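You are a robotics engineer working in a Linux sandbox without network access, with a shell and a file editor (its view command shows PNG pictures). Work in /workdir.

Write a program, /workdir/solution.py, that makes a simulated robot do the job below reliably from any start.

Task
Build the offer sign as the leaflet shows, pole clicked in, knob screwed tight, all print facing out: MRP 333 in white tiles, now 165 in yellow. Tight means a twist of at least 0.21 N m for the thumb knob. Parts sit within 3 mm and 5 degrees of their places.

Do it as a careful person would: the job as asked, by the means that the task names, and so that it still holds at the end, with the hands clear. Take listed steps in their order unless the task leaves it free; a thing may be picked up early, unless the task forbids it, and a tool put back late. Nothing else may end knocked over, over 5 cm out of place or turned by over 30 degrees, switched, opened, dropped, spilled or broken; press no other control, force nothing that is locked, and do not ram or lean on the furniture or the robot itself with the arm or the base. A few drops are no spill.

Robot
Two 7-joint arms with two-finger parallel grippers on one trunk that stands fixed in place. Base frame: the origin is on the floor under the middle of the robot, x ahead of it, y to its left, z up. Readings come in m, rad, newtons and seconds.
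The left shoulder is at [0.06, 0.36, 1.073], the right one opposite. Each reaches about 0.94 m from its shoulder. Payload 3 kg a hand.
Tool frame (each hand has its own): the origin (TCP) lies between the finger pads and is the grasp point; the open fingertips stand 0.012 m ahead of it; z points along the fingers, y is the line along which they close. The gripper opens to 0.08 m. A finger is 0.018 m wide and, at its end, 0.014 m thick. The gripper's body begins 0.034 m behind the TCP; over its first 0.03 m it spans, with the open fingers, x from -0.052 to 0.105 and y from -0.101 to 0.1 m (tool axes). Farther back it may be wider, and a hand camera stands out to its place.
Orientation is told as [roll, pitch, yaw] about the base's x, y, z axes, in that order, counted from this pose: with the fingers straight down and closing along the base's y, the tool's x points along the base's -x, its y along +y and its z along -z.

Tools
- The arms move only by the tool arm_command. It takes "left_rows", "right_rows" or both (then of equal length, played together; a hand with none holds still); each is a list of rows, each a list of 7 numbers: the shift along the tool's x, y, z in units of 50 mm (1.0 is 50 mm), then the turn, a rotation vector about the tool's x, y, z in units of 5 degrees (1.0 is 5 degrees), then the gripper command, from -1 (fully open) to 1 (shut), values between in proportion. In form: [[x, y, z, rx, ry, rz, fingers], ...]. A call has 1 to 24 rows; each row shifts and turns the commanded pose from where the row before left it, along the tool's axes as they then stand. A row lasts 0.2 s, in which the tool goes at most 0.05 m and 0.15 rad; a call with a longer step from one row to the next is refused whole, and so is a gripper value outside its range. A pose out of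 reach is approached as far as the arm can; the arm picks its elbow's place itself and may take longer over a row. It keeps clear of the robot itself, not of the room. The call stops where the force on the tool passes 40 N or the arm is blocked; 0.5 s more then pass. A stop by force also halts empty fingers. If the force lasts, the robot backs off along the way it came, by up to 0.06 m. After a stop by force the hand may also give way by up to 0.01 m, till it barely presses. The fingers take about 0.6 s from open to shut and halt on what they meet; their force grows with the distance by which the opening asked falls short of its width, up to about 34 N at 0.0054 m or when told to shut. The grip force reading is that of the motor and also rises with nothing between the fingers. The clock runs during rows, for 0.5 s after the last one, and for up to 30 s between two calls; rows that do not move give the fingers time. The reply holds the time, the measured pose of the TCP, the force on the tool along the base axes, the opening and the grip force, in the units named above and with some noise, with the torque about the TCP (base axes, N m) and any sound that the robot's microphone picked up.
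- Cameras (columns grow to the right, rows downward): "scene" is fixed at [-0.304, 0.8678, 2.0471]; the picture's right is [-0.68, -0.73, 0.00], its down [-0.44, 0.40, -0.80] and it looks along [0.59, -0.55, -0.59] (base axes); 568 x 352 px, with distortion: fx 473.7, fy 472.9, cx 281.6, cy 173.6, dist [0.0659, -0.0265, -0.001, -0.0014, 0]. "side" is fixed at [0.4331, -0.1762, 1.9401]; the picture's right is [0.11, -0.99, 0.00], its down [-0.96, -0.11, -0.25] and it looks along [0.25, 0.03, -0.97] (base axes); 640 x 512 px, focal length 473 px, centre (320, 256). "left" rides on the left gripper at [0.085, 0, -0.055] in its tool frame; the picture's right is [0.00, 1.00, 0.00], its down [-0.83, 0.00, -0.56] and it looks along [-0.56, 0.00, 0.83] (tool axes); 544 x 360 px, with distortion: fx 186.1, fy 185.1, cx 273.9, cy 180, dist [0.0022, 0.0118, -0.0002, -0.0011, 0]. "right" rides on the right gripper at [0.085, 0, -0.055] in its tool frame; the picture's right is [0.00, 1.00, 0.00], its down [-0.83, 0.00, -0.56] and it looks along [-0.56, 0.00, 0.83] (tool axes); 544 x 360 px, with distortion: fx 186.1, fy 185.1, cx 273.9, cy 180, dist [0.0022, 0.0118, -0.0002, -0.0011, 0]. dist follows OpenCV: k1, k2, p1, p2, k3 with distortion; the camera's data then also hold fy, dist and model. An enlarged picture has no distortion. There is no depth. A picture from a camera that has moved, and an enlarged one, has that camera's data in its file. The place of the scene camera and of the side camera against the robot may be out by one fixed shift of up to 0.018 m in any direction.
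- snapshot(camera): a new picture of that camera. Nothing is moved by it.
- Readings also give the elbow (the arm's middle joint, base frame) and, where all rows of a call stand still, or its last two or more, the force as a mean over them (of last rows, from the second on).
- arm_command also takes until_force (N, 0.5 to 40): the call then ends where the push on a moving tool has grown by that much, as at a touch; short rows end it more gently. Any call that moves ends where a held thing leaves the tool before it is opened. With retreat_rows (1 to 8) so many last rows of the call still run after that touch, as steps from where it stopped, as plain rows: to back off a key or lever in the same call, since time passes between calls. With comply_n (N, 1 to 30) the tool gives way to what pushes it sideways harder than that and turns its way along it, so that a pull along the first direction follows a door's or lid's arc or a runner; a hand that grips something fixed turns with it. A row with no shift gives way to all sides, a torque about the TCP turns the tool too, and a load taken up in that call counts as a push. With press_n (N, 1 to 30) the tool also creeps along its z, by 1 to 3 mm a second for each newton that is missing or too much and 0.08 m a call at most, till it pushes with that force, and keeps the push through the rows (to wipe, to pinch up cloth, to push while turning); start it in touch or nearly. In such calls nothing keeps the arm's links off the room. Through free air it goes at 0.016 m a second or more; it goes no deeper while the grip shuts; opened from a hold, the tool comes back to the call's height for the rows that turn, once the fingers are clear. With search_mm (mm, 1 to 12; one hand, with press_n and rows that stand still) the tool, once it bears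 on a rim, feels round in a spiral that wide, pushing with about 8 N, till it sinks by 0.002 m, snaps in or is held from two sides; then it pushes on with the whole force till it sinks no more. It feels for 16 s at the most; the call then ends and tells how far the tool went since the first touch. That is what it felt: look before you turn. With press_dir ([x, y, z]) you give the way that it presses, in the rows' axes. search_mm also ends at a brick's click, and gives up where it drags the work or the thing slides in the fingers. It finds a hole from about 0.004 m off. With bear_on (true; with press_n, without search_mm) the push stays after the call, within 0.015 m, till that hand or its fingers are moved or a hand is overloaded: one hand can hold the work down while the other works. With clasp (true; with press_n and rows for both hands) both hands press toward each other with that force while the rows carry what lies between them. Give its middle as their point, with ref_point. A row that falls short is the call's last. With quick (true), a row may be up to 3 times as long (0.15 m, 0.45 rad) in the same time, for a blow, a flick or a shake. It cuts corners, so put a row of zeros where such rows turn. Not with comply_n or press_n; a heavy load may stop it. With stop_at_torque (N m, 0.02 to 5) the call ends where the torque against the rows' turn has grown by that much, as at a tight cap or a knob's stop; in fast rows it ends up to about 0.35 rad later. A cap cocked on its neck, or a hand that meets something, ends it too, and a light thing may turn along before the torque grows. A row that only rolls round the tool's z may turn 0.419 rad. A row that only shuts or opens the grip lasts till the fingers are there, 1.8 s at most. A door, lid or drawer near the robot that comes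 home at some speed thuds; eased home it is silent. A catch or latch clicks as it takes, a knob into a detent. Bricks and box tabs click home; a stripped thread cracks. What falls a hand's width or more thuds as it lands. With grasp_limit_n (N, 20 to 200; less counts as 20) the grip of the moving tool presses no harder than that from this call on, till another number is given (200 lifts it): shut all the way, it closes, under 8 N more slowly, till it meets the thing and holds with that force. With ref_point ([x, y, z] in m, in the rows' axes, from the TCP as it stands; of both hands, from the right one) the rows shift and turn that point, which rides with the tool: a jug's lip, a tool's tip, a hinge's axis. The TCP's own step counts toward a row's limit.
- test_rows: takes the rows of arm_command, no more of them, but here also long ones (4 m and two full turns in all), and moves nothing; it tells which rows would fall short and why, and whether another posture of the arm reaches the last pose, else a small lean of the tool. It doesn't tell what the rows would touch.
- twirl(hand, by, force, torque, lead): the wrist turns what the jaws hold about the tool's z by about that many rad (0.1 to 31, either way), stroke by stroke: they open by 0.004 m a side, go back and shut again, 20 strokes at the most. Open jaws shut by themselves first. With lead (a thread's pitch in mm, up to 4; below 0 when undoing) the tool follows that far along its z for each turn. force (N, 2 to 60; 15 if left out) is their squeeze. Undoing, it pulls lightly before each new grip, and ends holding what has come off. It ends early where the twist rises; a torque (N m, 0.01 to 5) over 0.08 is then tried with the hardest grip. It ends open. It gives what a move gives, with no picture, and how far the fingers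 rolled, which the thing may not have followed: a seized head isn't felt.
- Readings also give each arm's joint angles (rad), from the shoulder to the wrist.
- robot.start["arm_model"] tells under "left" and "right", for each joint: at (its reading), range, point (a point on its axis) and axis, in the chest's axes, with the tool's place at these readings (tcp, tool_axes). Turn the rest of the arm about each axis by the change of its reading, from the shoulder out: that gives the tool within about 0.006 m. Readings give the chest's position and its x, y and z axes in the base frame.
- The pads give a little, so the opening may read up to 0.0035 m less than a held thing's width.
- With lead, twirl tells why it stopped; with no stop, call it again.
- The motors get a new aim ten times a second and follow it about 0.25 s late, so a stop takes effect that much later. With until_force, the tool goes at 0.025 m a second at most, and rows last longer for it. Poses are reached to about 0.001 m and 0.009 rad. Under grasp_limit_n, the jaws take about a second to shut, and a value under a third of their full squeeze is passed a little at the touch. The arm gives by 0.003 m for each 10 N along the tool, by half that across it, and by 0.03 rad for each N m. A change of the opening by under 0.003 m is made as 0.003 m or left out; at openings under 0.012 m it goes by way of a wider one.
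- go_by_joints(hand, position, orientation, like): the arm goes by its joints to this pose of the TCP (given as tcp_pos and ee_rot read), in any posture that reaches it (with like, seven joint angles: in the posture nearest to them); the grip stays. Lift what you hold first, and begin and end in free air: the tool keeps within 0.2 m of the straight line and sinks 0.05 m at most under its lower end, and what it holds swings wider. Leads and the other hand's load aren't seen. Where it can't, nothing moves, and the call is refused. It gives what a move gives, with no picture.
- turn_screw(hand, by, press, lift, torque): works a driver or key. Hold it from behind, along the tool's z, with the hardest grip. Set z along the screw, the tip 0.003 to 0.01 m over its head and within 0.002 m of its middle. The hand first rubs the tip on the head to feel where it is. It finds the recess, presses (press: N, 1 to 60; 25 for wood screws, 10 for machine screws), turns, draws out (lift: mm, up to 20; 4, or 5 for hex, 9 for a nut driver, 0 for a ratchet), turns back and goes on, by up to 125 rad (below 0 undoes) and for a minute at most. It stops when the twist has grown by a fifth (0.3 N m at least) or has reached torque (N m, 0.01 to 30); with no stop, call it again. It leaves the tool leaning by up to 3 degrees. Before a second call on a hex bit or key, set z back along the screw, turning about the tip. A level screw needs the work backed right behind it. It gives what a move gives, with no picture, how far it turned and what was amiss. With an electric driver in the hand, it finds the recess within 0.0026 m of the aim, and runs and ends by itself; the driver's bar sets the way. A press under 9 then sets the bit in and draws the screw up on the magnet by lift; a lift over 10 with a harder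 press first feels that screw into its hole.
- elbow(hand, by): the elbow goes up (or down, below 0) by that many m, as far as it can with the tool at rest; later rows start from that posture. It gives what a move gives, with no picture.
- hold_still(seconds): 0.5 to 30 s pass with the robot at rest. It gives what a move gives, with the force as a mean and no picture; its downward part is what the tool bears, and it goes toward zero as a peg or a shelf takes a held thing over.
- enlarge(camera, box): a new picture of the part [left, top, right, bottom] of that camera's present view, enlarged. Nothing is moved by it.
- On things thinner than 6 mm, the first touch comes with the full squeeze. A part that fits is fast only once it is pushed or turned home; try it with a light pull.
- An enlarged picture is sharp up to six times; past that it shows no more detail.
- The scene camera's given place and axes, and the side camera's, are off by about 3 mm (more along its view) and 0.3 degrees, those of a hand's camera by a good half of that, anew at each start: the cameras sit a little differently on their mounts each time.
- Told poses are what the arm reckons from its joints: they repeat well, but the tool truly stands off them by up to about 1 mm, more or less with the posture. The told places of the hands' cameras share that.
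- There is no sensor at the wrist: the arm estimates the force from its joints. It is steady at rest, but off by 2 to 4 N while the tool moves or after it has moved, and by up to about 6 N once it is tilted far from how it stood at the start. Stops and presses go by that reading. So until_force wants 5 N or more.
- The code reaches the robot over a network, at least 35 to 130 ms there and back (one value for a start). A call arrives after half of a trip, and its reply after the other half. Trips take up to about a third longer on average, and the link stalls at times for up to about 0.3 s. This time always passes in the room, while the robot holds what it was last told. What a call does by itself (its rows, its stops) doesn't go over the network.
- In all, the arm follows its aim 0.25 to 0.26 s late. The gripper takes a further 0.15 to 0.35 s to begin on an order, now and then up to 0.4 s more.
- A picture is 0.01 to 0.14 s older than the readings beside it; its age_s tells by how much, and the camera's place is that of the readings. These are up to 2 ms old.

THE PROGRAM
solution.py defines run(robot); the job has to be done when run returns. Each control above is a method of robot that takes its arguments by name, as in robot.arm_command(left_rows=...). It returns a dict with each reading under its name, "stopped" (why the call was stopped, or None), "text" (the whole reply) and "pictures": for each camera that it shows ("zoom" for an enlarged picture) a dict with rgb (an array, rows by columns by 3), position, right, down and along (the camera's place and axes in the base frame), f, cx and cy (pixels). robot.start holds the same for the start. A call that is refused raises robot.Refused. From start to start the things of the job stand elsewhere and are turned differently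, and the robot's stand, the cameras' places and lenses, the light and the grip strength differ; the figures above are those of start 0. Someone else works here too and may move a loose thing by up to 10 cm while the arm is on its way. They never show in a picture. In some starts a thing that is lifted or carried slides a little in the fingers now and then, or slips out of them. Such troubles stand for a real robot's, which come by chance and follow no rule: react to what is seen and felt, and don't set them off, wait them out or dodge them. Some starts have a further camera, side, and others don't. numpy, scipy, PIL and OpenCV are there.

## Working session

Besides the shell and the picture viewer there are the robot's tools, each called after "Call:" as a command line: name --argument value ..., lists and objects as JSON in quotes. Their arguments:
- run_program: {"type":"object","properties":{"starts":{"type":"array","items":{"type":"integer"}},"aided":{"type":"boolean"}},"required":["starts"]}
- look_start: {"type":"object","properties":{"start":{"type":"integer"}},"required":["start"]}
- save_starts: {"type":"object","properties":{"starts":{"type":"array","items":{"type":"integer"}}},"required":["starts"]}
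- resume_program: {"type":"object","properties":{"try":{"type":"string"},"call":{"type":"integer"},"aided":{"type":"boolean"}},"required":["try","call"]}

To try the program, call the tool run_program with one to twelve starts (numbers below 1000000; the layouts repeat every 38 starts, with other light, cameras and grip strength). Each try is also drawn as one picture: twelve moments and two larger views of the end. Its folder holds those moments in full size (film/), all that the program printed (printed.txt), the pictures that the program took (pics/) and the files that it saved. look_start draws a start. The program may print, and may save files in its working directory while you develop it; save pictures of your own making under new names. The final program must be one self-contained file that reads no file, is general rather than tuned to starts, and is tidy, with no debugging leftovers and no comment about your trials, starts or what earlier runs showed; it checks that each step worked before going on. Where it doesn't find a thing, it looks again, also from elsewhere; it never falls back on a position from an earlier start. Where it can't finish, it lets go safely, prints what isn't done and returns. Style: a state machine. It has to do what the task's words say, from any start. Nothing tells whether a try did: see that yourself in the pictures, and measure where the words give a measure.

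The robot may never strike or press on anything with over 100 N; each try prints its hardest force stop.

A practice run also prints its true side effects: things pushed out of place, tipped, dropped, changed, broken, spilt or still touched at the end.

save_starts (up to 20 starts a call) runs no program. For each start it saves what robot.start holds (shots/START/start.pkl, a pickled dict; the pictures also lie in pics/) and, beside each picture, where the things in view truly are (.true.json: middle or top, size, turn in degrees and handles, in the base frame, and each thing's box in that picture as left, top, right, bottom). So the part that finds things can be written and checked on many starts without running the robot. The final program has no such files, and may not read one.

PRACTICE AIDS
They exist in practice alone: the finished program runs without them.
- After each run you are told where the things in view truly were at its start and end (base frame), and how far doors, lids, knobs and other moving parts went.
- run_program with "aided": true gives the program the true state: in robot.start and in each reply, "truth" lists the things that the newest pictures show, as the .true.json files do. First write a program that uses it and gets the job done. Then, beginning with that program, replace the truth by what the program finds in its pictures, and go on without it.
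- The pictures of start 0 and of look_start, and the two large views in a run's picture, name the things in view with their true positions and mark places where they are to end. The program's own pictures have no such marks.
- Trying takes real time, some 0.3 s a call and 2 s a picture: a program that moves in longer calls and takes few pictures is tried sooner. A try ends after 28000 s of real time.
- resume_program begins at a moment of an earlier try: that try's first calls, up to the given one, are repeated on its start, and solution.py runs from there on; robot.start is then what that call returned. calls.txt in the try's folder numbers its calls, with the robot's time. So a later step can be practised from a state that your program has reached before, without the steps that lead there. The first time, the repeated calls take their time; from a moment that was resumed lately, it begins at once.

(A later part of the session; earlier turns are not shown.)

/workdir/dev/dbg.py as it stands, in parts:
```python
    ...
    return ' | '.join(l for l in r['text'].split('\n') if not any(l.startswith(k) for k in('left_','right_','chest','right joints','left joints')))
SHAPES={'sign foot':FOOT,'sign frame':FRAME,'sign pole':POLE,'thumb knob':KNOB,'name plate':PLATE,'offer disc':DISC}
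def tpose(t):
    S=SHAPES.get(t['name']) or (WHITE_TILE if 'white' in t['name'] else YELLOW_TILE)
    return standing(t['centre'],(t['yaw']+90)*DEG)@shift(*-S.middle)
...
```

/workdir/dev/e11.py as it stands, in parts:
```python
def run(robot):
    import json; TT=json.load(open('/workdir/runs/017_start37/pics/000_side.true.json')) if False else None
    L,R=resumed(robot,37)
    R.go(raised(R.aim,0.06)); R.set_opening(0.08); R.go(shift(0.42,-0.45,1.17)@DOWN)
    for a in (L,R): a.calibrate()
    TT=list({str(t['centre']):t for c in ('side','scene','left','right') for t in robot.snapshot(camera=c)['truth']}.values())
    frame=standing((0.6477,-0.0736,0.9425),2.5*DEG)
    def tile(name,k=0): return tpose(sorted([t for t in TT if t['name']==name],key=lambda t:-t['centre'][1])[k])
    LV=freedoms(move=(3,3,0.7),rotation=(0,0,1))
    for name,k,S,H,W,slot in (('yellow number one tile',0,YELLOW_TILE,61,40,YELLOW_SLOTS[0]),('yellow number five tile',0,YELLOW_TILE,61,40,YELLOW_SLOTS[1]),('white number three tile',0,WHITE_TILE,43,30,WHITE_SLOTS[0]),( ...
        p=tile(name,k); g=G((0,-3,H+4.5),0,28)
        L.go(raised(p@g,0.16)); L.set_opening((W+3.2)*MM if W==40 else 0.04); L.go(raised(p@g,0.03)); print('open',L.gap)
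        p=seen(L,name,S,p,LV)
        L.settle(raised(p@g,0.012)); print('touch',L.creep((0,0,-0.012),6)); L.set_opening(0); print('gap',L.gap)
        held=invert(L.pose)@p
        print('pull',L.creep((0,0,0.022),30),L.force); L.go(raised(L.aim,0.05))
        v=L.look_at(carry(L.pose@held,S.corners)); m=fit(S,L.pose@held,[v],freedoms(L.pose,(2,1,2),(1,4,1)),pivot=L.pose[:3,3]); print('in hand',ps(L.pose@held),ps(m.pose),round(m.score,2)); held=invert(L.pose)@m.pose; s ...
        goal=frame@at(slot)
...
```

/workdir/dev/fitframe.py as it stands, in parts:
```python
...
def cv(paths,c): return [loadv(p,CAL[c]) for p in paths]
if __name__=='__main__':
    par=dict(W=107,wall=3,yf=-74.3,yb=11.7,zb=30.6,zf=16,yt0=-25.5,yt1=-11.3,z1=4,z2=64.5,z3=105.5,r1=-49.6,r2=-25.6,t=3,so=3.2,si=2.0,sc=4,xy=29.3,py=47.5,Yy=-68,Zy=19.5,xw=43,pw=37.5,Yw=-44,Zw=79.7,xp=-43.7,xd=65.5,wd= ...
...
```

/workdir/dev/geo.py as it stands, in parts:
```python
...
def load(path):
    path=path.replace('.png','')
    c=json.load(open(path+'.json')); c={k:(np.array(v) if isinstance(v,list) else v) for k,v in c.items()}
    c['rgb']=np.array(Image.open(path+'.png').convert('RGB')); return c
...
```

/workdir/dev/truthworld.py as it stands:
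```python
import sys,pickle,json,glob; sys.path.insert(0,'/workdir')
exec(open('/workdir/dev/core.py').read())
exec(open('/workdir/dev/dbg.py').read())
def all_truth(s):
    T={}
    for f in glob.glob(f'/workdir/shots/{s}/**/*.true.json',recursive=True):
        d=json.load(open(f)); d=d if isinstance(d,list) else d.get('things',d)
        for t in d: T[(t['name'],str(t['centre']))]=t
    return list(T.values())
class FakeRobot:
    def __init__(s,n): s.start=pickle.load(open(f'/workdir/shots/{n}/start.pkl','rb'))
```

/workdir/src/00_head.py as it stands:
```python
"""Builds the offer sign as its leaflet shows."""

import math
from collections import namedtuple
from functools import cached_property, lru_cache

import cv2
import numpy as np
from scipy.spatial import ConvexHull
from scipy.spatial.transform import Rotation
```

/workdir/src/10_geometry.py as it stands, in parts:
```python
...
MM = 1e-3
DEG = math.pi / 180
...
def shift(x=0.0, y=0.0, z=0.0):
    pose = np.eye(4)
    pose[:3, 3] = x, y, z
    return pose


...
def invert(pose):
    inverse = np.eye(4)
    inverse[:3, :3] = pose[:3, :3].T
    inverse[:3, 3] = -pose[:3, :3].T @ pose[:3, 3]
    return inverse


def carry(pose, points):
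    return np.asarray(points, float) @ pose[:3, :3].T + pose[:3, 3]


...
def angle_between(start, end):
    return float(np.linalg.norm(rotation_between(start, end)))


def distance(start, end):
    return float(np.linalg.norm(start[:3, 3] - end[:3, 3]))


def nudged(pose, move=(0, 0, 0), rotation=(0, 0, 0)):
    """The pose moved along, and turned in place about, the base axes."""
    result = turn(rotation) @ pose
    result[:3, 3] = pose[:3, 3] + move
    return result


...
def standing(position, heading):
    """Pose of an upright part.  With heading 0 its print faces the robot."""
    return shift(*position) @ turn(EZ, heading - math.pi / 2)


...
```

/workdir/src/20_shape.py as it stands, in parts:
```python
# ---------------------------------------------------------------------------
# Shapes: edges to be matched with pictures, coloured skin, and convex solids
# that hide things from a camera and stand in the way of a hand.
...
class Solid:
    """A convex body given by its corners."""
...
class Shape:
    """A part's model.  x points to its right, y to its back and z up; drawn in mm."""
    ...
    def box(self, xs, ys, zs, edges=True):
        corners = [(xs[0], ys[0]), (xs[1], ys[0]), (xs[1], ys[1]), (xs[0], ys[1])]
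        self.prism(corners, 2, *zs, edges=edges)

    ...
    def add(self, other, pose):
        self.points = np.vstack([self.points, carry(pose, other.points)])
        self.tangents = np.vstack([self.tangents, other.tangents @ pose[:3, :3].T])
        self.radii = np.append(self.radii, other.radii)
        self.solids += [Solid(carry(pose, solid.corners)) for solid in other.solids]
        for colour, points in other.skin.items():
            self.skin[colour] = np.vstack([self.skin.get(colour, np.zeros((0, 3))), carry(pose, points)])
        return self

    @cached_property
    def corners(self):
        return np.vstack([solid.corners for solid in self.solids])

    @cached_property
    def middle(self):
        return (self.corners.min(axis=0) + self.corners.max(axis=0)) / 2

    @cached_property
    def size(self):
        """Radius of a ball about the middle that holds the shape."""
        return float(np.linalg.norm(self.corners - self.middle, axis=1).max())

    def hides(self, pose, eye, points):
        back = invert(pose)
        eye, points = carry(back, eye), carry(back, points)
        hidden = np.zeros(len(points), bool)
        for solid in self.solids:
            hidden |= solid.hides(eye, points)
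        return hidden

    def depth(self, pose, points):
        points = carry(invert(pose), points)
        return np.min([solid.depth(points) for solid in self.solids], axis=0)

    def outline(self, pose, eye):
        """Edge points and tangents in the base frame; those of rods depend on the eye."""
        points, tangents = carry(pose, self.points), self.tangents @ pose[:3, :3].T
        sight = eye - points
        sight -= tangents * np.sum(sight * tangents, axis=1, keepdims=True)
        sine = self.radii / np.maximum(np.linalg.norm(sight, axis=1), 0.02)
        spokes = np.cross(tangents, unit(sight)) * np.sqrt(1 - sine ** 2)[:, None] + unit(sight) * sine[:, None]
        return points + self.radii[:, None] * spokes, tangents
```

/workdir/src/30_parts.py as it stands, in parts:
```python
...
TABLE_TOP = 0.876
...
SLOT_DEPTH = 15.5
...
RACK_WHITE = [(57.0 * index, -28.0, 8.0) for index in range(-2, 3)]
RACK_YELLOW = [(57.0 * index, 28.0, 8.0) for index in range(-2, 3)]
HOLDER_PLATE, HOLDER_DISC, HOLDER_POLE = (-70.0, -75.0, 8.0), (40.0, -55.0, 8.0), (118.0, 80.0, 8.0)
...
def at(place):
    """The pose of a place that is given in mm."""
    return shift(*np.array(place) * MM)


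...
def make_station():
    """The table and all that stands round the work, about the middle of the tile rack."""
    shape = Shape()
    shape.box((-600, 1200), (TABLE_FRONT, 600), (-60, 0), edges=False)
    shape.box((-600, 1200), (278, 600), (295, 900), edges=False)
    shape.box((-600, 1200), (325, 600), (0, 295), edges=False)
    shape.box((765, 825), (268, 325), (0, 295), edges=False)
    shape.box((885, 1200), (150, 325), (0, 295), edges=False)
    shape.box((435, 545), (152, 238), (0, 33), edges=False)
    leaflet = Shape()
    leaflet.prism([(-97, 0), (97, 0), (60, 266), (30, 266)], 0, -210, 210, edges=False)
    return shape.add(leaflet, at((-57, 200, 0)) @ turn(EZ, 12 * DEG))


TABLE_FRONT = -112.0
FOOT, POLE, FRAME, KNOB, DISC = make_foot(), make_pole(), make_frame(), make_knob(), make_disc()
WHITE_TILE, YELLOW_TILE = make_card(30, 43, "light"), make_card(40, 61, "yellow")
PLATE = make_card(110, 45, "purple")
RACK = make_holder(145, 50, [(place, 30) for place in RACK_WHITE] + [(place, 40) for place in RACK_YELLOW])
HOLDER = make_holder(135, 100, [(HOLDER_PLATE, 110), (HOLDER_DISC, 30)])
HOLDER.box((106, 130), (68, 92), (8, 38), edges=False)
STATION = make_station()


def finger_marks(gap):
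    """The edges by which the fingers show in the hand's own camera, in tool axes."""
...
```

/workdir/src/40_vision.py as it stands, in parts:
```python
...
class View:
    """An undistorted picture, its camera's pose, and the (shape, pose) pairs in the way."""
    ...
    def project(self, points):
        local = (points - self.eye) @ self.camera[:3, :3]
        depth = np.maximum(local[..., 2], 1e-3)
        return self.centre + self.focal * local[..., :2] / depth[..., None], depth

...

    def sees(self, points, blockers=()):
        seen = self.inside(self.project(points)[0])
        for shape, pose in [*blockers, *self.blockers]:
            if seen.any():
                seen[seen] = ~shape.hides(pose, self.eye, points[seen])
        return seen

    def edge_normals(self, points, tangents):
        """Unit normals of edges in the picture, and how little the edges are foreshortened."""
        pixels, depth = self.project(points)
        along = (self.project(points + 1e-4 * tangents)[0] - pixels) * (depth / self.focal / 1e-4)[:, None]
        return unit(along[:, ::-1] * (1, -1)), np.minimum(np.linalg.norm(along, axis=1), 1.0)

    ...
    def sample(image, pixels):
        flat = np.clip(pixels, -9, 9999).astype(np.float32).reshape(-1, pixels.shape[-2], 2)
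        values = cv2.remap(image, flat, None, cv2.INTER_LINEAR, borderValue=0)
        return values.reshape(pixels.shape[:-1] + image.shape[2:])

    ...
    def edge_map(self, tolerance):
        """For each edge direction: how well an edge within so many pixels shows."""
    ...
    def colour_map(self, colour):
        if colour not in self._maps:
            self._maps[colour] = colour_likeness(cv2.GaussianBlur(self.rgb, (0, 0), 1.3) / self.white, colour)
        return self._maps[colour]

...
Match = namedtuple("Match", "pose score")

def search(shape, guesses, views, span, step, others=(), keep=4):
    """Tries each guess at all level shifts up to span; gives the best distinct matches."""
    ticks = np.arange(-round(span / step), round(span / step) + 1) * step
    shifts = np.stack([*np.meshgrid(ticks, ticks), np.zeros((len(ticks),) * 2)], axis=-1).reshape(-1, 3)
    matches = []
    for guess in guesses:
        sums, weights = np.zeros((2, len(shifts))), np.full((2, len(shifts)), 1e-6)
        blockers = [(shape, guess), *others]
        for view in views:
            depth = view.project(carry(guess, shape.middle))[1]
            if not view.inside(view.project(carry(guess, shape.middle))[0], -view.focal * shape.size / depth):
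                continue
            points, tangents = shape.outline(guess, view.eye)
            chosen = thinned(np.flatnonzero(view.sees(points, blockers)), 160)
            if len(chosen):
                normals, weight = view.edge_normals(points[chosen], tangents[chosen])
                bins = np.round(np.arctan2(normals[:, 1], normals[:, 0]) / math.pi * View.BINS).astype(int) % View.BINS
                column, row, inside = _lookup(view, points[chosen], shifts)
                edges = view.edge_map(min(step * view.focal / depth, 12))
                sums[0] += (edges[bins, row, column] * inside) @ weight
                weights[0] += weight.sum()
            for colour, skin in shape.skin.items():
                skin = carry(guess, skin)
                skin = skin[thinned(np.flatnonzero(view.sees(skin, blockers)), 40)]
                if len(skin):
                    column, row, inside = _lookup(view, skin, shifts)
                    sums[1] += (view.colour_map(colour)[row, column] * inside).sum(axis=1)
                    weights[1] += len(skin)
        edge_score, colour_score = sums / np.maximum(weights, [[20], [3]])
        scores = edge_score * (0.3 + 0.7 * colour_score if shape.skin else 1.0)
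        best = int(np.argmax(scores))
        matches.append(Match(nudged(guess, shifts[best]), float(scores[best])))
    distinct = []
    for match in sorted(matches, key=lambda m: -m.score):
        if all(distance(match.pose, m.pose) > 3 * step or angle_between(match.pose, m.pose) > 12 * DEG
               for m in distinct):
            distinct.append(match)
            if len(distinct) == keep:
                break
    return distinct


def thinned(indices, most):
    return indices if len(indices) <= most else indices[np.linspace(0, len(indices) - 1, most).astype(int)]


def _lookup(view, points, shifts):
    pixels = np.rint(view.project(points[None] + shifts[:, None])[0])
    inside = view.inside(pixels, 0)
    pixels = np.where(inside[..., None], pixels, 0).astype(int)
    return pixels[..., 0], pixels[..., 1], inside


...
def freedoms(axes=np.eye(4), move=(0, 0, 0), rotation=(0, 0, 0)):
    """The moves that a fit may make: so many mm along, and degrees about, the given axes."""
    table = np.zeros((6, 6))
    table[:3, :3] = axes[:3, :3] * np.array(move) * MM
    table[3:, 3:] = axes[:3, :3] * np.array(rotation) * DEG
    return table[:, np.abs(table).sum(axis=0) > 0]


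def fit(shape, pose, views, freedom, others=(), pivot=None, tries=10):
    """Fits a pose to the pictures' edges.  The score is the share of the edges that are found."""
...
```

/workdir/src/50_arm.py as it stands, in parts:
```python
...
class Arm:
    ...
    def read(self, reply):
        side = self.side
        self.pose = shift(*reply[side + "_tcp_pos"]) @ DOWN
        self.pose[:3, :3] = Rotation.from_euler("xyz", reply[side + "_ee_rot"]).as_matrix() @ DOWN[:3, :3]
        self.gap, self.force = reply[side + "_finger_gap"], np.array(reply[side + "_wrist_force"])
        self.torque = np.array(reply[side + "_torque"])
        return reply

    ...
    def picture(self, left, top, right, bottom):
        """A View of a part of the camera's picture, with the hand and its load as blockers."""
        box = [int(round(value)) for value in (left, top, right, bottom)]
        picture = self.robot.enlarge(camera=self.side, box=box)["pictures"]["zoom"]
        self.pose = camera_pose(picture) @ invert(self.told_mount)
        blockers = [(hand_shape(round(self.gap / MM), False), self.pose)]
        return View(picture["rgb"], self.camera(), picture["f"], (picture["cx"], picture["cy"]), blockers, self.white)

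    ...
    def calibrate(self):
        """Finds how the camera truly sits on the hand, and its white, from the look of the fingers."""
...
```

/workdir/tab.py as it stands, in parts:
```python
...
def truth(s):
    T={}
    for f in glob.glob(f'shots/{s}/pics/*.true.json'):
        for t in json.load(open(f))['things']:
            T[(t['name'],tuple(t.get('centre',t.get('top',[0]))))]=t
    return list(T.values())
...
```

View /workdir/v/a.png

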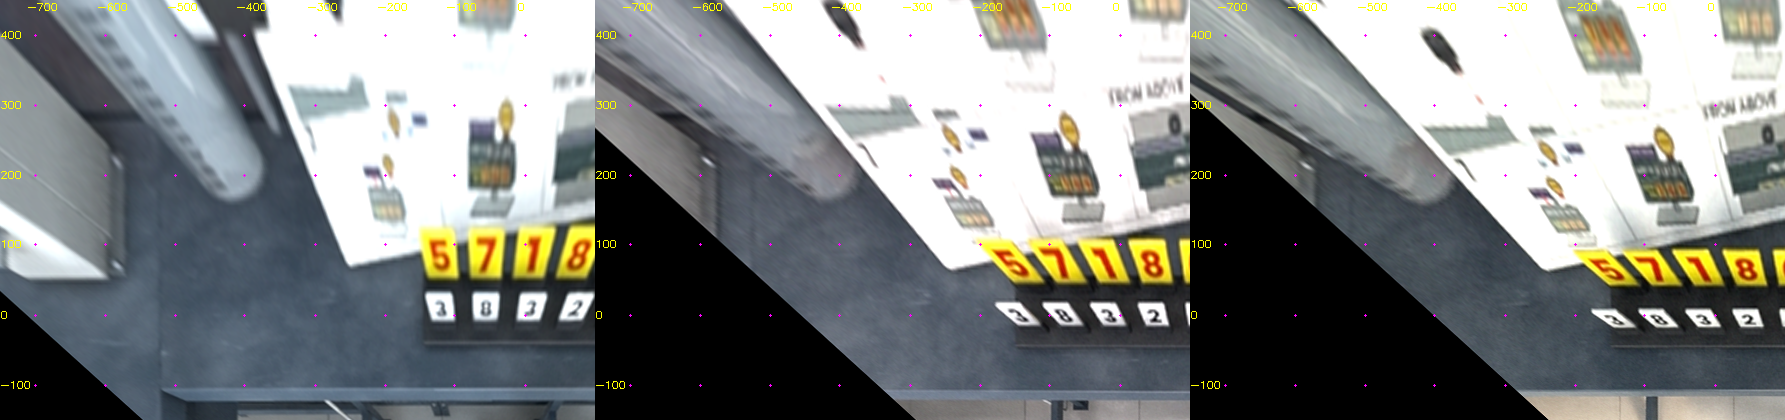

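```bash
cd /workdir && python3 - <<'EOF'
s=open('src/20_shape.py').read()
old=s[s.index("    def hides(self, pose, eye, points):"):s.index("    def outline(self, pose, eye):")]
new='''    @cached_property
    def hull(self):
        low, high = self.corners.min(axis=0), self.corners.max(axis=0)
        return Solid(list(product(*zip(low, high))))

    def hides(self, pose, eye, points):
        back = invert(pose)
        eye, points = carry(back, eye), carry(back, points)
        hidden = self.hull.hides(eye, points)
        if hidden.any():
            hidden[hidden] = np.any([solid.hides(eye, points[hidden]) for solid in self.solids], axis=0)
        return hidden

    def nearest(self, pose, points, most):
        """The least distance of the points from this shape, as far as it is under most."""
        points = carry(invert(pose), points)
        points = points[self.hull.depth(points) < most]
        return min([most] + [float(solid.depth(points).min()) for solid in self.solids if len(points)])

'''
s=s.replace(old,new)
s+='''

def clearance(bodies, obstacles, most):
    """The least distance between two lists of (shape, pose), as far as it is under most."""
    for (shape, pose), (other, place) in product(bodies, obstacles):
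        if other.nearest(place, carry(pose, [shape.middle]), shape.size + most) < shape.size + most:
            most = other.nearest(place, carry(pose, shape.points), most)
            most = shape.nearest(pose, carry(place, other.points), most)
    return most
'''
open('src/20_shape.py','w').write(s)
s=open('src/00_head.py').read()
s=s.replace("from functools import cached_property, lru_cache\n","from functools import cached_property, lru_cache\nfrom itertools import product\n")
open('src/00_head.py','w').write(s)

s=open('src/30_parts.py').read()
s=s.replace('''    leaflet = Shape()
''','''    shape.box((-475, -365), (150, 325), (0, 295), edges=False)
    shape.box((-800, -560), (40, 325), (0, 295), edges=False)
    leaflet = Shape()
''')
s=s.replace('''STATION = make_station()
''','''STATION = make_station()
FULL_RACK = assembly(RACK, *[(WHITE_TILE, place) for place in RACK_WHITE], *[(YELLOW_TILE, place) for place in RACK_YELLOW])
FULL_HOLDER = assembly(HOLDER, (PLATE, HOLDER_PLATE), (DISC, HOLDER_DISC), (POLE, HOLDER_POLE))
''')
s=s.replace('''TABLE_FRONT = -112.0
''','''def assembly(base, *pieces):
    shape = Shape().add(base, np.eye(4))
    for piece, place in pieces:
        shape.add(piece, at(place))
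    return shape


TABLE_FRONT = -112.0
''')
open('src/30_parts.py','w').write(s)

s=open('src/40_vision.py').read()
old=s[s.index("def search(shape"):s.index("def thinned(")]
new='''def search(shape, guesses, views, span, step, others=(), keep=4):
    """Tries each guess at all level shifts up to span; gives the best distinct matches."""
    ticks = np.arange(-round(span / step), round(span / step) + 1) * step
    shifts = np.array([(x, y, 0.0) for x, y in product(ticks, ticks)])
    some = thinned(np.arange(len(shape.points)), 300)
    matches = []
    for guess in guesses:
        blockers = [(shape, guess), *others]
        sums, weight = np.zeros(len(shifts)), 0.0
        for view in views:
            pixel, depth = view.project(carry(guess, shape.middle))
            if view.inside(pixel, -0.5 * view.focal * shape.size / depth):
                points, tangents = (table[some] for table in shape.outline(guess, view.eye))
                chosen = thinned(np.flatnonzero(view.sees(points, blockers, -99)), 120)
                normals, weights = view.edge_normals(points[chosen], tangents[chosen])
                bins = np.round(np.arctan2(normals[:, 1], normals[:, 0]) / math.pi * View.BINS).astype(int) % View.BINS
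                column, row, inside = _lookup(view, points[chosen], shifts)
                sums += (view.edge_map(min(step * view.focal / depth, 12))[bins, row, column] * inside) @ weights
                weight += inside @ weights
        scores = sums / np.maximum(weight, 25) * (0.2 + 0.8 * colour_share(shape, guess, views, others, shifts))
        matches.append(Match(nudged(guess, shifts[np.argmax(scores)]), float(scores.max())))
    distinct = []
    for match in sorted(matches, key=lambda m: -m.score):
        if len(distinct) < keep and all(
                distance(match.pose, m.pose) > 3 * step or angle_between(match.pose, m.pose) > 25 * DEG for m in distinct):
            distinct.append(match)
    return distinct


def colour_share(shape, pose, views, others=(), shifts=np.zeros((1, 3))):
    """For each shift of the pose: the share of the shape's skin that shows in its colours."""
    sums, counts = np.zeros((2, len(shifts)))
    for view, (colour, skin) in product(views, shape.skin.items()):
        skin = carry(pose, skin[thinned(np.arange(len(skin)), 80)])
        column, row, inside = _lookup(view, skin[view.sees(skin, [(shape, pose), *others], -99)], shifts)
        sums += (view.colour_map(colour)[row, column] * inside).sum(axis=1)
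        counts += inside.sum(axis=1)
    return sums / np.maximum(counts, 3) if shape.skin else np.ones(len(shifts))


def find(shape, rests, spots, views, others=(), cell=0.08):
    """Looks for a shape in squares about the spots, in each of its ways to rest.  Best match first."""
    step = min(shape.size / 6, 12 * MM)
    guesses = []
    for spot in spots:
        cloud = carry(rests[0], shape.middle) + np.append(spot, 0) + np.array(
            list(product(*[np.linspace(-cell / 2, cell / 2, 9)] * 2, (-shape.size / 4, 0, shape.size / 4))))
        if not shape.skin or any(
                view.sample(view.colour_map(colour), view.project(cloud)[0])[view.sees(cloud, others)].sum() > 1
                for view, colour in product(views, shape.skin)):
            guesses += [shift(*spot) @ rest for rest in rests]
    matches = []
    for rough in search(shape, guesses, views, cell / 2, step, others, keep=5):
        turns = [nudged(rough.pose, rotation=(0, 0, angle * DEG)) for angle in range(-9, 10, 3)]
        fine = search(shape, turns, views, 1.5 * step, step / 4, others, keep=1)[0]
        pose, score = fit(shape, fine.pose, views, freedoms(move=(4, 4, 1), rotation=(0, 0, 2)), others, tries=4)
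        matches.append(Match(pose, score * (0.2 + 0.8 * float(colour_share(shape, pose, views, others)[0]))))
    return sorted(matches, key=lambda m: -m.score)


'''
s=s.replace(old,new)
s=s.replace('''    def sees(self, points, blockers=()):
        seen = self.inside(self.project(points)[0])''','''    def sees(self, points, blockers=(), border=3):
        seen = self.inside(self.project(points)[0], border)''')
open('src/40_vision.py','w').write(s)
EOF
cat > dev/survey11.py <<'EOF'
exec(open('/workdir/dev/truthworld.py').read())
import time,tab
class Replay(FakeRobot):
    def __init__(s,n,files): super().__init__(n); s.files=list(files)
    def enlarge(s,camera,box):
        p=s.files.pop(0); c=json.load(open(p+'.json')); c['rgb']=np.array(Image.open(p+'.png').convert('RGB')); return {'pictures':{'zoom':c}}
def views_of(s):
    out={}
    for h,fing,sur in (('left',(5,6),(2,3,4)),('right',(10,11),(7,8,9))):
        r=Replay(s,[f'/workdir/runs/011_start{s}/pics/{n:03d}_zoom' for n in (fing[0],)+fing+sur]); a=Arm(r,h); a.picture(0,0,1,1)
        a.calibrate(); out[h]=[a.picture(0,0,1,1) for n in sur]
    return out
def true_poses(s):
    T=tab.truth(s); N={t['name']:t for t in T}; P={n:tpose(N[n]) for n in SHAPES if n in N}
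    t=N['yellow number one tile']['centre']; P['rack']=standing((t[0]-0.028,t[1],TABLE_TOP),0); P['holder']=P['name plate']@invert(at(HOLDER_PLATE)); return P
def err(a,b): d=invert(b)@a; return '%5.1f %5.1f %5.1f %4.0f'%(*d[:3,3]/MM,math.atan2(d[1,0],d[0,0])/DEG)
def rests(z,hs): return [standing((0,0,z),h*DEG) for h in hs]
def grid(xs,ys,c=0.08): return list(product(np.arange(xs[0],xs[1]+c/2,c),np.arange(ys[0],ys[1]+c/2,c)))
if __name__=='__main__':
  for s in map(int,sys.argv[1:]):
    V=views_of(s); P=true_poses(s); t0=time.time()
    views=V['left'][1:]+V['right'][:1]
    def rep(n,ms,key):
        global t0
        print(s,n,' | '.join('%s %.2f'%(err(m.pose,P[key]),m.score) for m in ms[:3]),'%.1fs'%(time.time()-t0)); t0=time.time(); return ms[0].pose
    rack=rep('rack  ',find(FULL_RACK,rests(TABLE_TOP,(-12,0,12)),grid((.5,.85),(0,.55)),V['left'][1:]),'rack')
    O=[(STATION,rack),(FULL_RACK,rack)]
    sp=[carry(rack,(X,Y,0))[:2] for X,Y in grid((.2,.9),(-.06,.26))]
    holder=rep('holder',find(FULL_HOLDER,rests(TABLE_TOP,(-12,0,12)),sp,V['right'][1:],O),'holder'); O.append((FULL_HOLDER,holder))
    foot=rep('foot  ',find(FOOT,[r@shift(0,.042,0) for r in rests(TABLE_TOP,range(0,360,15))],sp,V['left'][1:]+V['right'][1:],O),'sign foot'); O.append((FOOT,foot))
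    frame=rep('frame ',find(FRAME,[r@shift(0,.031,0) for r in rests(.88,range(0,360,15))],sp,V['right'],O),'sign frame')
EOF
(python3 dev/survey11.py 0 1 2 3 4 5 > v/a.txt 2>&1 &  python3 dev/survey11.py 6 7 8 9 10 11 > v/b.txt 2>&1; wait); cat v/a.txt v/b.txt
```

```text
0 rack     0.4   0.7   1.3   -0 0.54 |  57.2   0.2   1.6   -0 0.44 | -56.6   0.8   1.3   -0 0.37 3.7s
0 holder  -0.9   2.3   1.7   -0 0.38 | -115.5  97.0   0.5  -20 0.05 | -162.2  33.0  -0.5   17 0.05 1.7s
0 foot    -0.8   0.4   1.8    1 0.51 |   0.6 -88.1   1.9 -179 0.30 |  -2.1  -0.1   1.7   16 0.24 7.3s
0 frame   -0.9   5.9  -2.8   -0 0.42 |  -1.3 -23.6  -3.3    0 0.25 |  58.9 147.1  -3.9  -19 0.14 13.2s
1 rack    -0.0  -0.2   0.5   -0 0.49 |  57.0  -0.4   0.5   -0 0.40 | -57.0  -0.1   0.7   -0 0.40 3.7s
1 holder  -2.0  -1.9   4.4    0 0.42 | -65.1   2.8   0.6   -1 0.09 | -126.8  66.5   1.4   -3 0.05 1.9s
1 foot    -0.6   2.3   0.3    0 0.60 |  -0.2 -81.7   0.4 -180 0.40 |   5.2 -10.4   1.5  -90 0.22 6.2s
1 frame   -0.2   0.7   0.4   -0 0.53 |  -1.3 -59.5  -6.5  179 0.31 |   0.8 -27.2  -3.7    2 0.20 12.6s
2 rack    -0.9   0.1   1.8    0 0.57 | -57.8  -0.2   1.7    0 0.42 |  56.2   0.4   1.7    0 0.39 3.0s
2 holder   0.5  -2.8   2.4    0 0.45 | -412.5  29.5   0.4  -21 0.11 | -68.7   0.8   0.9    8 0.07 2.0s
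2 foot     0.2  -0.1  -1.5   -0 0.58 |  -0.2 -84.0  -1.7  180 0.41 |   1.6   2.7  -1.3   69 0.18 9.7s
2 frame    0.7  22.1  -0.5   -1 0.29 |  -3.3  -4.5  -4.9    7 0.27 |  -6.1   6.7  -4.2   18 0.21 14.8s
3 rack    -0.8   0.5   1.2   -0 0.58 |  56.3   0.4   3.0    0 0.43 | 113.3   0.8   3.1    0 0.35 3.2s
3 holder   0.9   2.3   0.8   -0 0.37 | -110.4  69.9   1.1  -21 0.05 | -105.1  -0.3   0.9   11 0.05 2.0s
3 foot    -0.2   3.4   0.2    0 0.65 |  -0.2 -80.7   0.2 -180 0.38 |  -0.7   2.8   0.7   13 0.25 7.7s
3 frame    2.6   5.6  -2.2   -0 0.40 |  -7.8  13.3  -3.4   18 0.20 |   3.5 -22.8  -3.5    3 0.19 13.1s
4 rack    -0.1   0.6   2.8    0 0.53 | -57.2   0.8   2.5    0 0.39 |  56.9   0.6   2.8    0 0.36 3.5s
4 holder  -0.5  -1.9   3.4    0 0.46 | -123.6  66.5   0.7   -3 0.05 | -79.7   1.2  -0.4   21 0.04 1.8s
4 foot     0.3   2.6  -1.1   -0 0.55 |  -0.1 -84.5  -0.9  180 0.33 |   1.1   1.5  -0.3  -15 0.26 8.1s
4 frame    0.6   0.4   0.4    0 0.57 |  -4.4 -59.4  -2.5  168 0.20 |  13.0  34.8  -4.0   -9 0.18 14.9s
5 rack    -1.3  -0.4   2.8    0 0.55 |  55.7  -1.0  -0.3    0 0.47 | 112.7   0.3   2.4    0 0.35 3.5s
5 holder  -0.0   1.8   0.8    1 0.34 | -14.8  -6.0   0.3   16 0.09 |  73.6  -4.8   0.5   -3 0.06 1.6s
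5 foot    -1.9   2.3  -0.9    0 0.46 |  -1.8 -85.0  -1.0 -180 0.26 |   0.1   2.3  -0.5  -20 0.19 6.1s
5 frame    0.1  -2.3   0.6    0 0.44 |  -2.6 -16.3  -3.7  -13 0.22 |  -3.3 -48.7  -4.8  178 0.17 12.9s
6 rack     0.5   0.0   0.4    0 0.54 | -56.5   0.0   0.3    0 0.37 |  57.6  -0.1   0.7    0 0.37 3.6s
6 holder   0.7   2.3   0.2   -0 0.32 | -77.4   1.6   1.7    0 0.05 | -110.9  58.9   1.2    2 0.05 1.9s
6 foot     0.1   2.0  -0.5    0 0.52 |   0.6 -81.7  -0.8 -180 0.32 |   0.1   0.1   0.5   78 0.20 9.7s
6 frame   -1.8   5.7  -3.4    6 0.29 |   0.4 -24.3  -4.5   -0 0.20 | -18.0  24.4  -5.5  -21 0.20 14.8s
7 rack    -1.2  -1.1   1.3   -0 0.51 | -57.9  -1.6   1.9   -0 0.38 |  55.8  -1.2   1.5   -0 0.34 3.4s
7 holder  -0.2  -0.4   2.6    0 0.47 | -117.1  74.0   0.7  -14 0.06 | -73.6  16.2  -0.2    7 0.04 1.8s
7 foot    -2.0   2.4  -0.6    0 0.51 |  -1.9 -81.8  -0.6 -180 0.32 |  -1.7   2.2   0.1   13 0.23 6.9s
7 frame   -0.4   0.8   1.1    0 0.56 |  -2.5 -52.2  -3.7  171 0.20 |   0.1 -16.9  -3.9    1 0.20 14.1s
8 rack    -0.7  -0.3   0.0   -0 0.56 |  56.3  -0.4   0.2   -0 0.46 | 113.3  -0.6   0.3   -0 0.36 3.1s
8 holder   0.1  -0.7   1.8   -0 0.40 | -114.9  71.8   0.5   -9 0.05 | 374.0 166.4   0.0   10 0.04 1.5s
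8 foot    -1.5   1.9  -0.5   -0 0.48 |  -1.5 -83.1  -0.5  180 0.31 |  -1.1   0.4   0.5  -18 0.18 9.5s
8 frame   -1.0   2.9  -1.8   -0 0.41 |  25.2   0.9  -2.2 -177 0.18 |  -3.2 -19.5  -3.1   19 0.18 15.7s
9 rack    -0.2  -0.1   0.4   -0 0.51 | -57.2  -0.3   0.4   -0 0.39 | -114.2  -0.5   0.8   -0 0.29 3.3s
9 holder  -0.4  -1.4   0.6    0 0.49 | -168.5  34.9   0.2   19 0.07 |  58.6 -12.2   0.6   -7 0.06 1.7s
9 foot    -0.2   1.7  -0.6    0 0.46 |   0.2 -87.2   0.1 -180 0.34 |  -0.4  -1.3   0.5  -77 0.24 7.0s
9 frame   -0.4  -0.3  -0.2    0 0.44 |   0.0 -27.4  -3.6   -0 0.23 |   7.4  36.2  -2.8   -7 0.21 12.6s
10 rack     0.4  -0.3   1.1    0 0.53 | -56.7  -0.2   0.9    0 0.36 |  57.4  -0.4   1.4    0 0.35 3.0s
10 holder   0.0  -2.0   3.2    0 0.38 | -84.9 153.9   0.5    7 0.05 | 339.7 161.1   0.2    6 0.05 1.8s
10 foot    -1.0  -0.5   0.3    1 0.51 |  -0.0 -84.8   0.2 -179 0.35 |  -1.3  -1.5   1.1  -13 0.21 5.9s
10 frame   -4.3  -1.1  -0.5   -3 0.38 | -208.9 -126.9  -1.3   46 0.20 |   9.7 -16.1  -2.9  -26 0.15 12.4s
11 rack     0.8  -0.3   0.6    0 0.58 | -56.2  -0.2   0.4    0 0.40 | 114.5  -0.9   1.2   -0 0.33 3.4s
11 holder   0.1  -1.1   1.2    0 0.38 | -79.9 159.0   0.6  -22 0.04 | -137.7 134.3   0.5   12 0.04 2.0s
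11 foot     1.6  -1.1   0.9   -0 0.44 |   1.0 -85.4   0.8  180 0.32 |   1.9   0.3   1.2  -14 0.19 6.9s
11 frame   12.1  -3.0  -3.1    2 0.25 |  37.0 -24.9  -2.7   -1 0.16 |  81.5 -104.1  -2.4 -178 0.14 10.3s
```

```bash
cd /workdir && cat > dev/digits.py <<'EOF'
exec(open('/workdir/dev/survey11.py').read().split("if __name__")[0])
acc={}
W=[3,8,3,2,3];Y=[5,7,1,8,6]
for s in range(12):
    V=views_of(s); P=true_poses(s)
    for v in V['left'][1:]:
        for places,ds,S,(z0,z1) in ((RACK_WHITE,W,WHITE_TILE,(18.5,39.5)),(RACK_YELLOW,Y,YELLOW_TILE,(20,56.5))):
            for pl,d in zip(places,ds):
                p=P['rack']@at(pl)@shift(0,0,0.0003)
                if not v.inside(v.project(carry(p,S.corners))[0]).all(): continue
                rack=fit(FULL_RACK,P['rack'],[v],freedoms(move=(2,2,0),rotation=(0,0,.5))).pose if pl==places[0] or 1 else rack
                p=rack@at(pl); h=z1-z0; c=(z0+z1)/2
                U,Z=np.meshgrid(np.linspace(-.48,.48,96)*h,c+np.linspace(.56,-.56,112)*h)
                px=v.project(carry(p,np.stack([U,0*U-2,Z],-1)*MM))[0]
                g=v.sample(v.rgb[...,1].astype(np.float32),px); lo,hi=np.percentile(g,(8,90))
                acc.setdefault((S is WHITE_TILE,d),[]).append(np.clip((hi-g)/(hi-lo),0,1))
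pickle.dump({k:np.mean(a,0) for k,a in acc.items()},open('/workdir/dev/digits.pkl','wb'))
Image.fromarray(cv2.resize((255*np.hstack([np.pad(np.mean(a,0),2,constant_values=.5) for k,a in sorted(acc.items())])).astype(np.uint8),None,fx=1.5,fy=1.5)).save('/workdir/v/a.png')
EOF
python3 dev/digits.py
```

```text
(no output)
```

View /workdir/v/a.png

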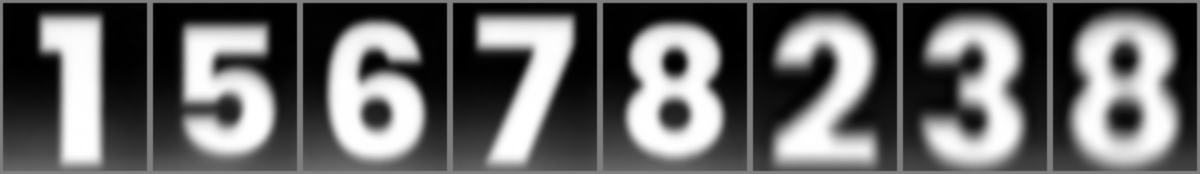

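```bash
cd /workdir && python3 - <<'EOF'
import pickle,numpy as np,cv2
D=pickle.load(open('dev/digits.pkl','rb'))
rows=['']*14; order=''
for (w,d),im in sorted(D.items(),key=lambda k:k[0][1]):
    if w and d==8: continue
    n,lab,st,_=cv2.connectedComponentsWithStats((im>0.56).astype(np.uint8)); k=1+np.argmax(st[1:,4]); x,y,ww,h=st[k,:4]
    t=cv2.resize((lab==k)[y:y+h,x:x+ww].astype(np.float32),(10,14),interpolation=cv2.INTER_AREA)
    order+=str(d)
    rows=[r+' '+''.join('#' if v>.5 else '.' for v in line) for r,line in zip(rows,t)]
art='\n'.join('   '+r for r in rows)
open('src/45_digits.py','w').write(f'''

# ---------------------------------------------------------------------------
# The digits on the tiles.
# ---------------------------------------------------------------------------

DIGITS = "{order}"
GLYPHS = np.array([list(word) for word in """
{art}
""".split()]).reshape(14, len(DIGITS), 10).transpose(1, 0, 2) == "#"


def read_digit(shape, pose, view):
    """The digit on the front of a tile, or None."""
    right, _, top = shape.corners.max(axis=0) / MM
    x, z = np.meshgrid(np.arange(2.5 - right, right - 2.5, 0.4), np.arange(top - 1.5, SLOT_DEPTH + 1.5, -0.4))
    pixels = view.project(carry(pose, np.stack([x, np.full_like(x, -2), z], axis=-1) * MM))[0]
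    if not view.inside(pixels, 0).all():
        return None
    face = cv2.GaussianBlur(view.sample(view.rgb[..., 1].astype(np.float32), pixels), (0, 0), 1.0)
    dark, bright = np.percentile(face, (5, 80))
    count, labels, boxes, _ = cv2.connectedComponentsWithStats((face < (dark + bright) / 2).astype(np.uint8))
    if count < 2 or dark > 0.7 * bright:
        return None
    largest = 1 + np.argmax(boxes[1:, cv2.CC_STAT_AREA])
    left, upper, width, height = boxes[largest, :4]
    ink = (labels == largest)[upper:upper + height, left:left + width].astype(np.float32)
    ink = cv2.resize(ink, (10, 14), interpolation=cv2.INTER_AREA)
    misfits = np.abs(GLYPHS - ink).mean(axis=(1, 2))
    return DIGITS[np.argmin(misfits)] if misfits.min() < 0.2 and height > 0.6 * len(face) else None
''')
print(art)
EOF
cat > dev/t2.py <<'EOF'
exec(open('/workdir/dev/survey11.py').read().split("if __name__")[0])
for s in range(12):
    V=views_of(s); P=true_poses(s); o=''
    for v in V['left'][1:]:
        rack=fit(FULL_RACK,P['rack'],[v],freedoms(move=(2,2,0),rotation=(0,0,.5))).pose
        for places,S in ((RACK_WHITE,WHITE_TILE),(RACK_YELLOW,YELLOW_TILE)):
            o+=''.join(read_digit(S,rack@at(pl),v) or '-' for pl in places)+' '
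    print(s,o)
EOF
python3 dev/t2.py
```

```text
    ########## ...####... ..######.. #########. ...#####.. ########## ..######..
    ########## .########. .########. #########. .########. ########## .########.
    ########## .########. ########## #########. .########. ########## .###..###.
    ...####### ####..#### .##...#### ###....... ###....##. ......#### ####..####
    ...####### ......#### ......#### ###....... ###....... .....####. .###..###.
    ...####### ......###. .....####. ########.. ###.####.. .....####. .########.
    ...####### .....####. ....####.. #########. #########. ....####.. .########.
    ...####### .....###.. ....#####. ####..#### ########## ....####.. .########.
    ...####### ....###... ......#### ......#### ####...### ...####... ####..####
    ...####### ...####... ......#### ......#### ####...### ...####... ###....###
    ...####### .#####.... ####..#### ####..#### ####..#### ..####.... ####..####
    ...####### #########. ########## #########. .######### ..####.... ##########
    ...####### ########## .########. .########. .########. .#####.... .########.
    ...####### ########## ..######.. ..#####... ...####... .####..... ..#####...
0 38323 57186 3832- 5718- 
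1 38323 57186 3832- 5718- 
2 --323 --186 38323 57186 
3 -8323 -7186 38323 57186 
4 --323 --186 38323 57186 
5 -8323 -7186 38323 57186 
6 ---23 ---86 38323 57186 
7 --323 --186 38323 57186 
8 --323 -7186 38323 57186 
9 38323 57186 383-- 571-- 
10 ---23 ---86 38323 57186 
11 38323 57186 383-- 571-- 
```

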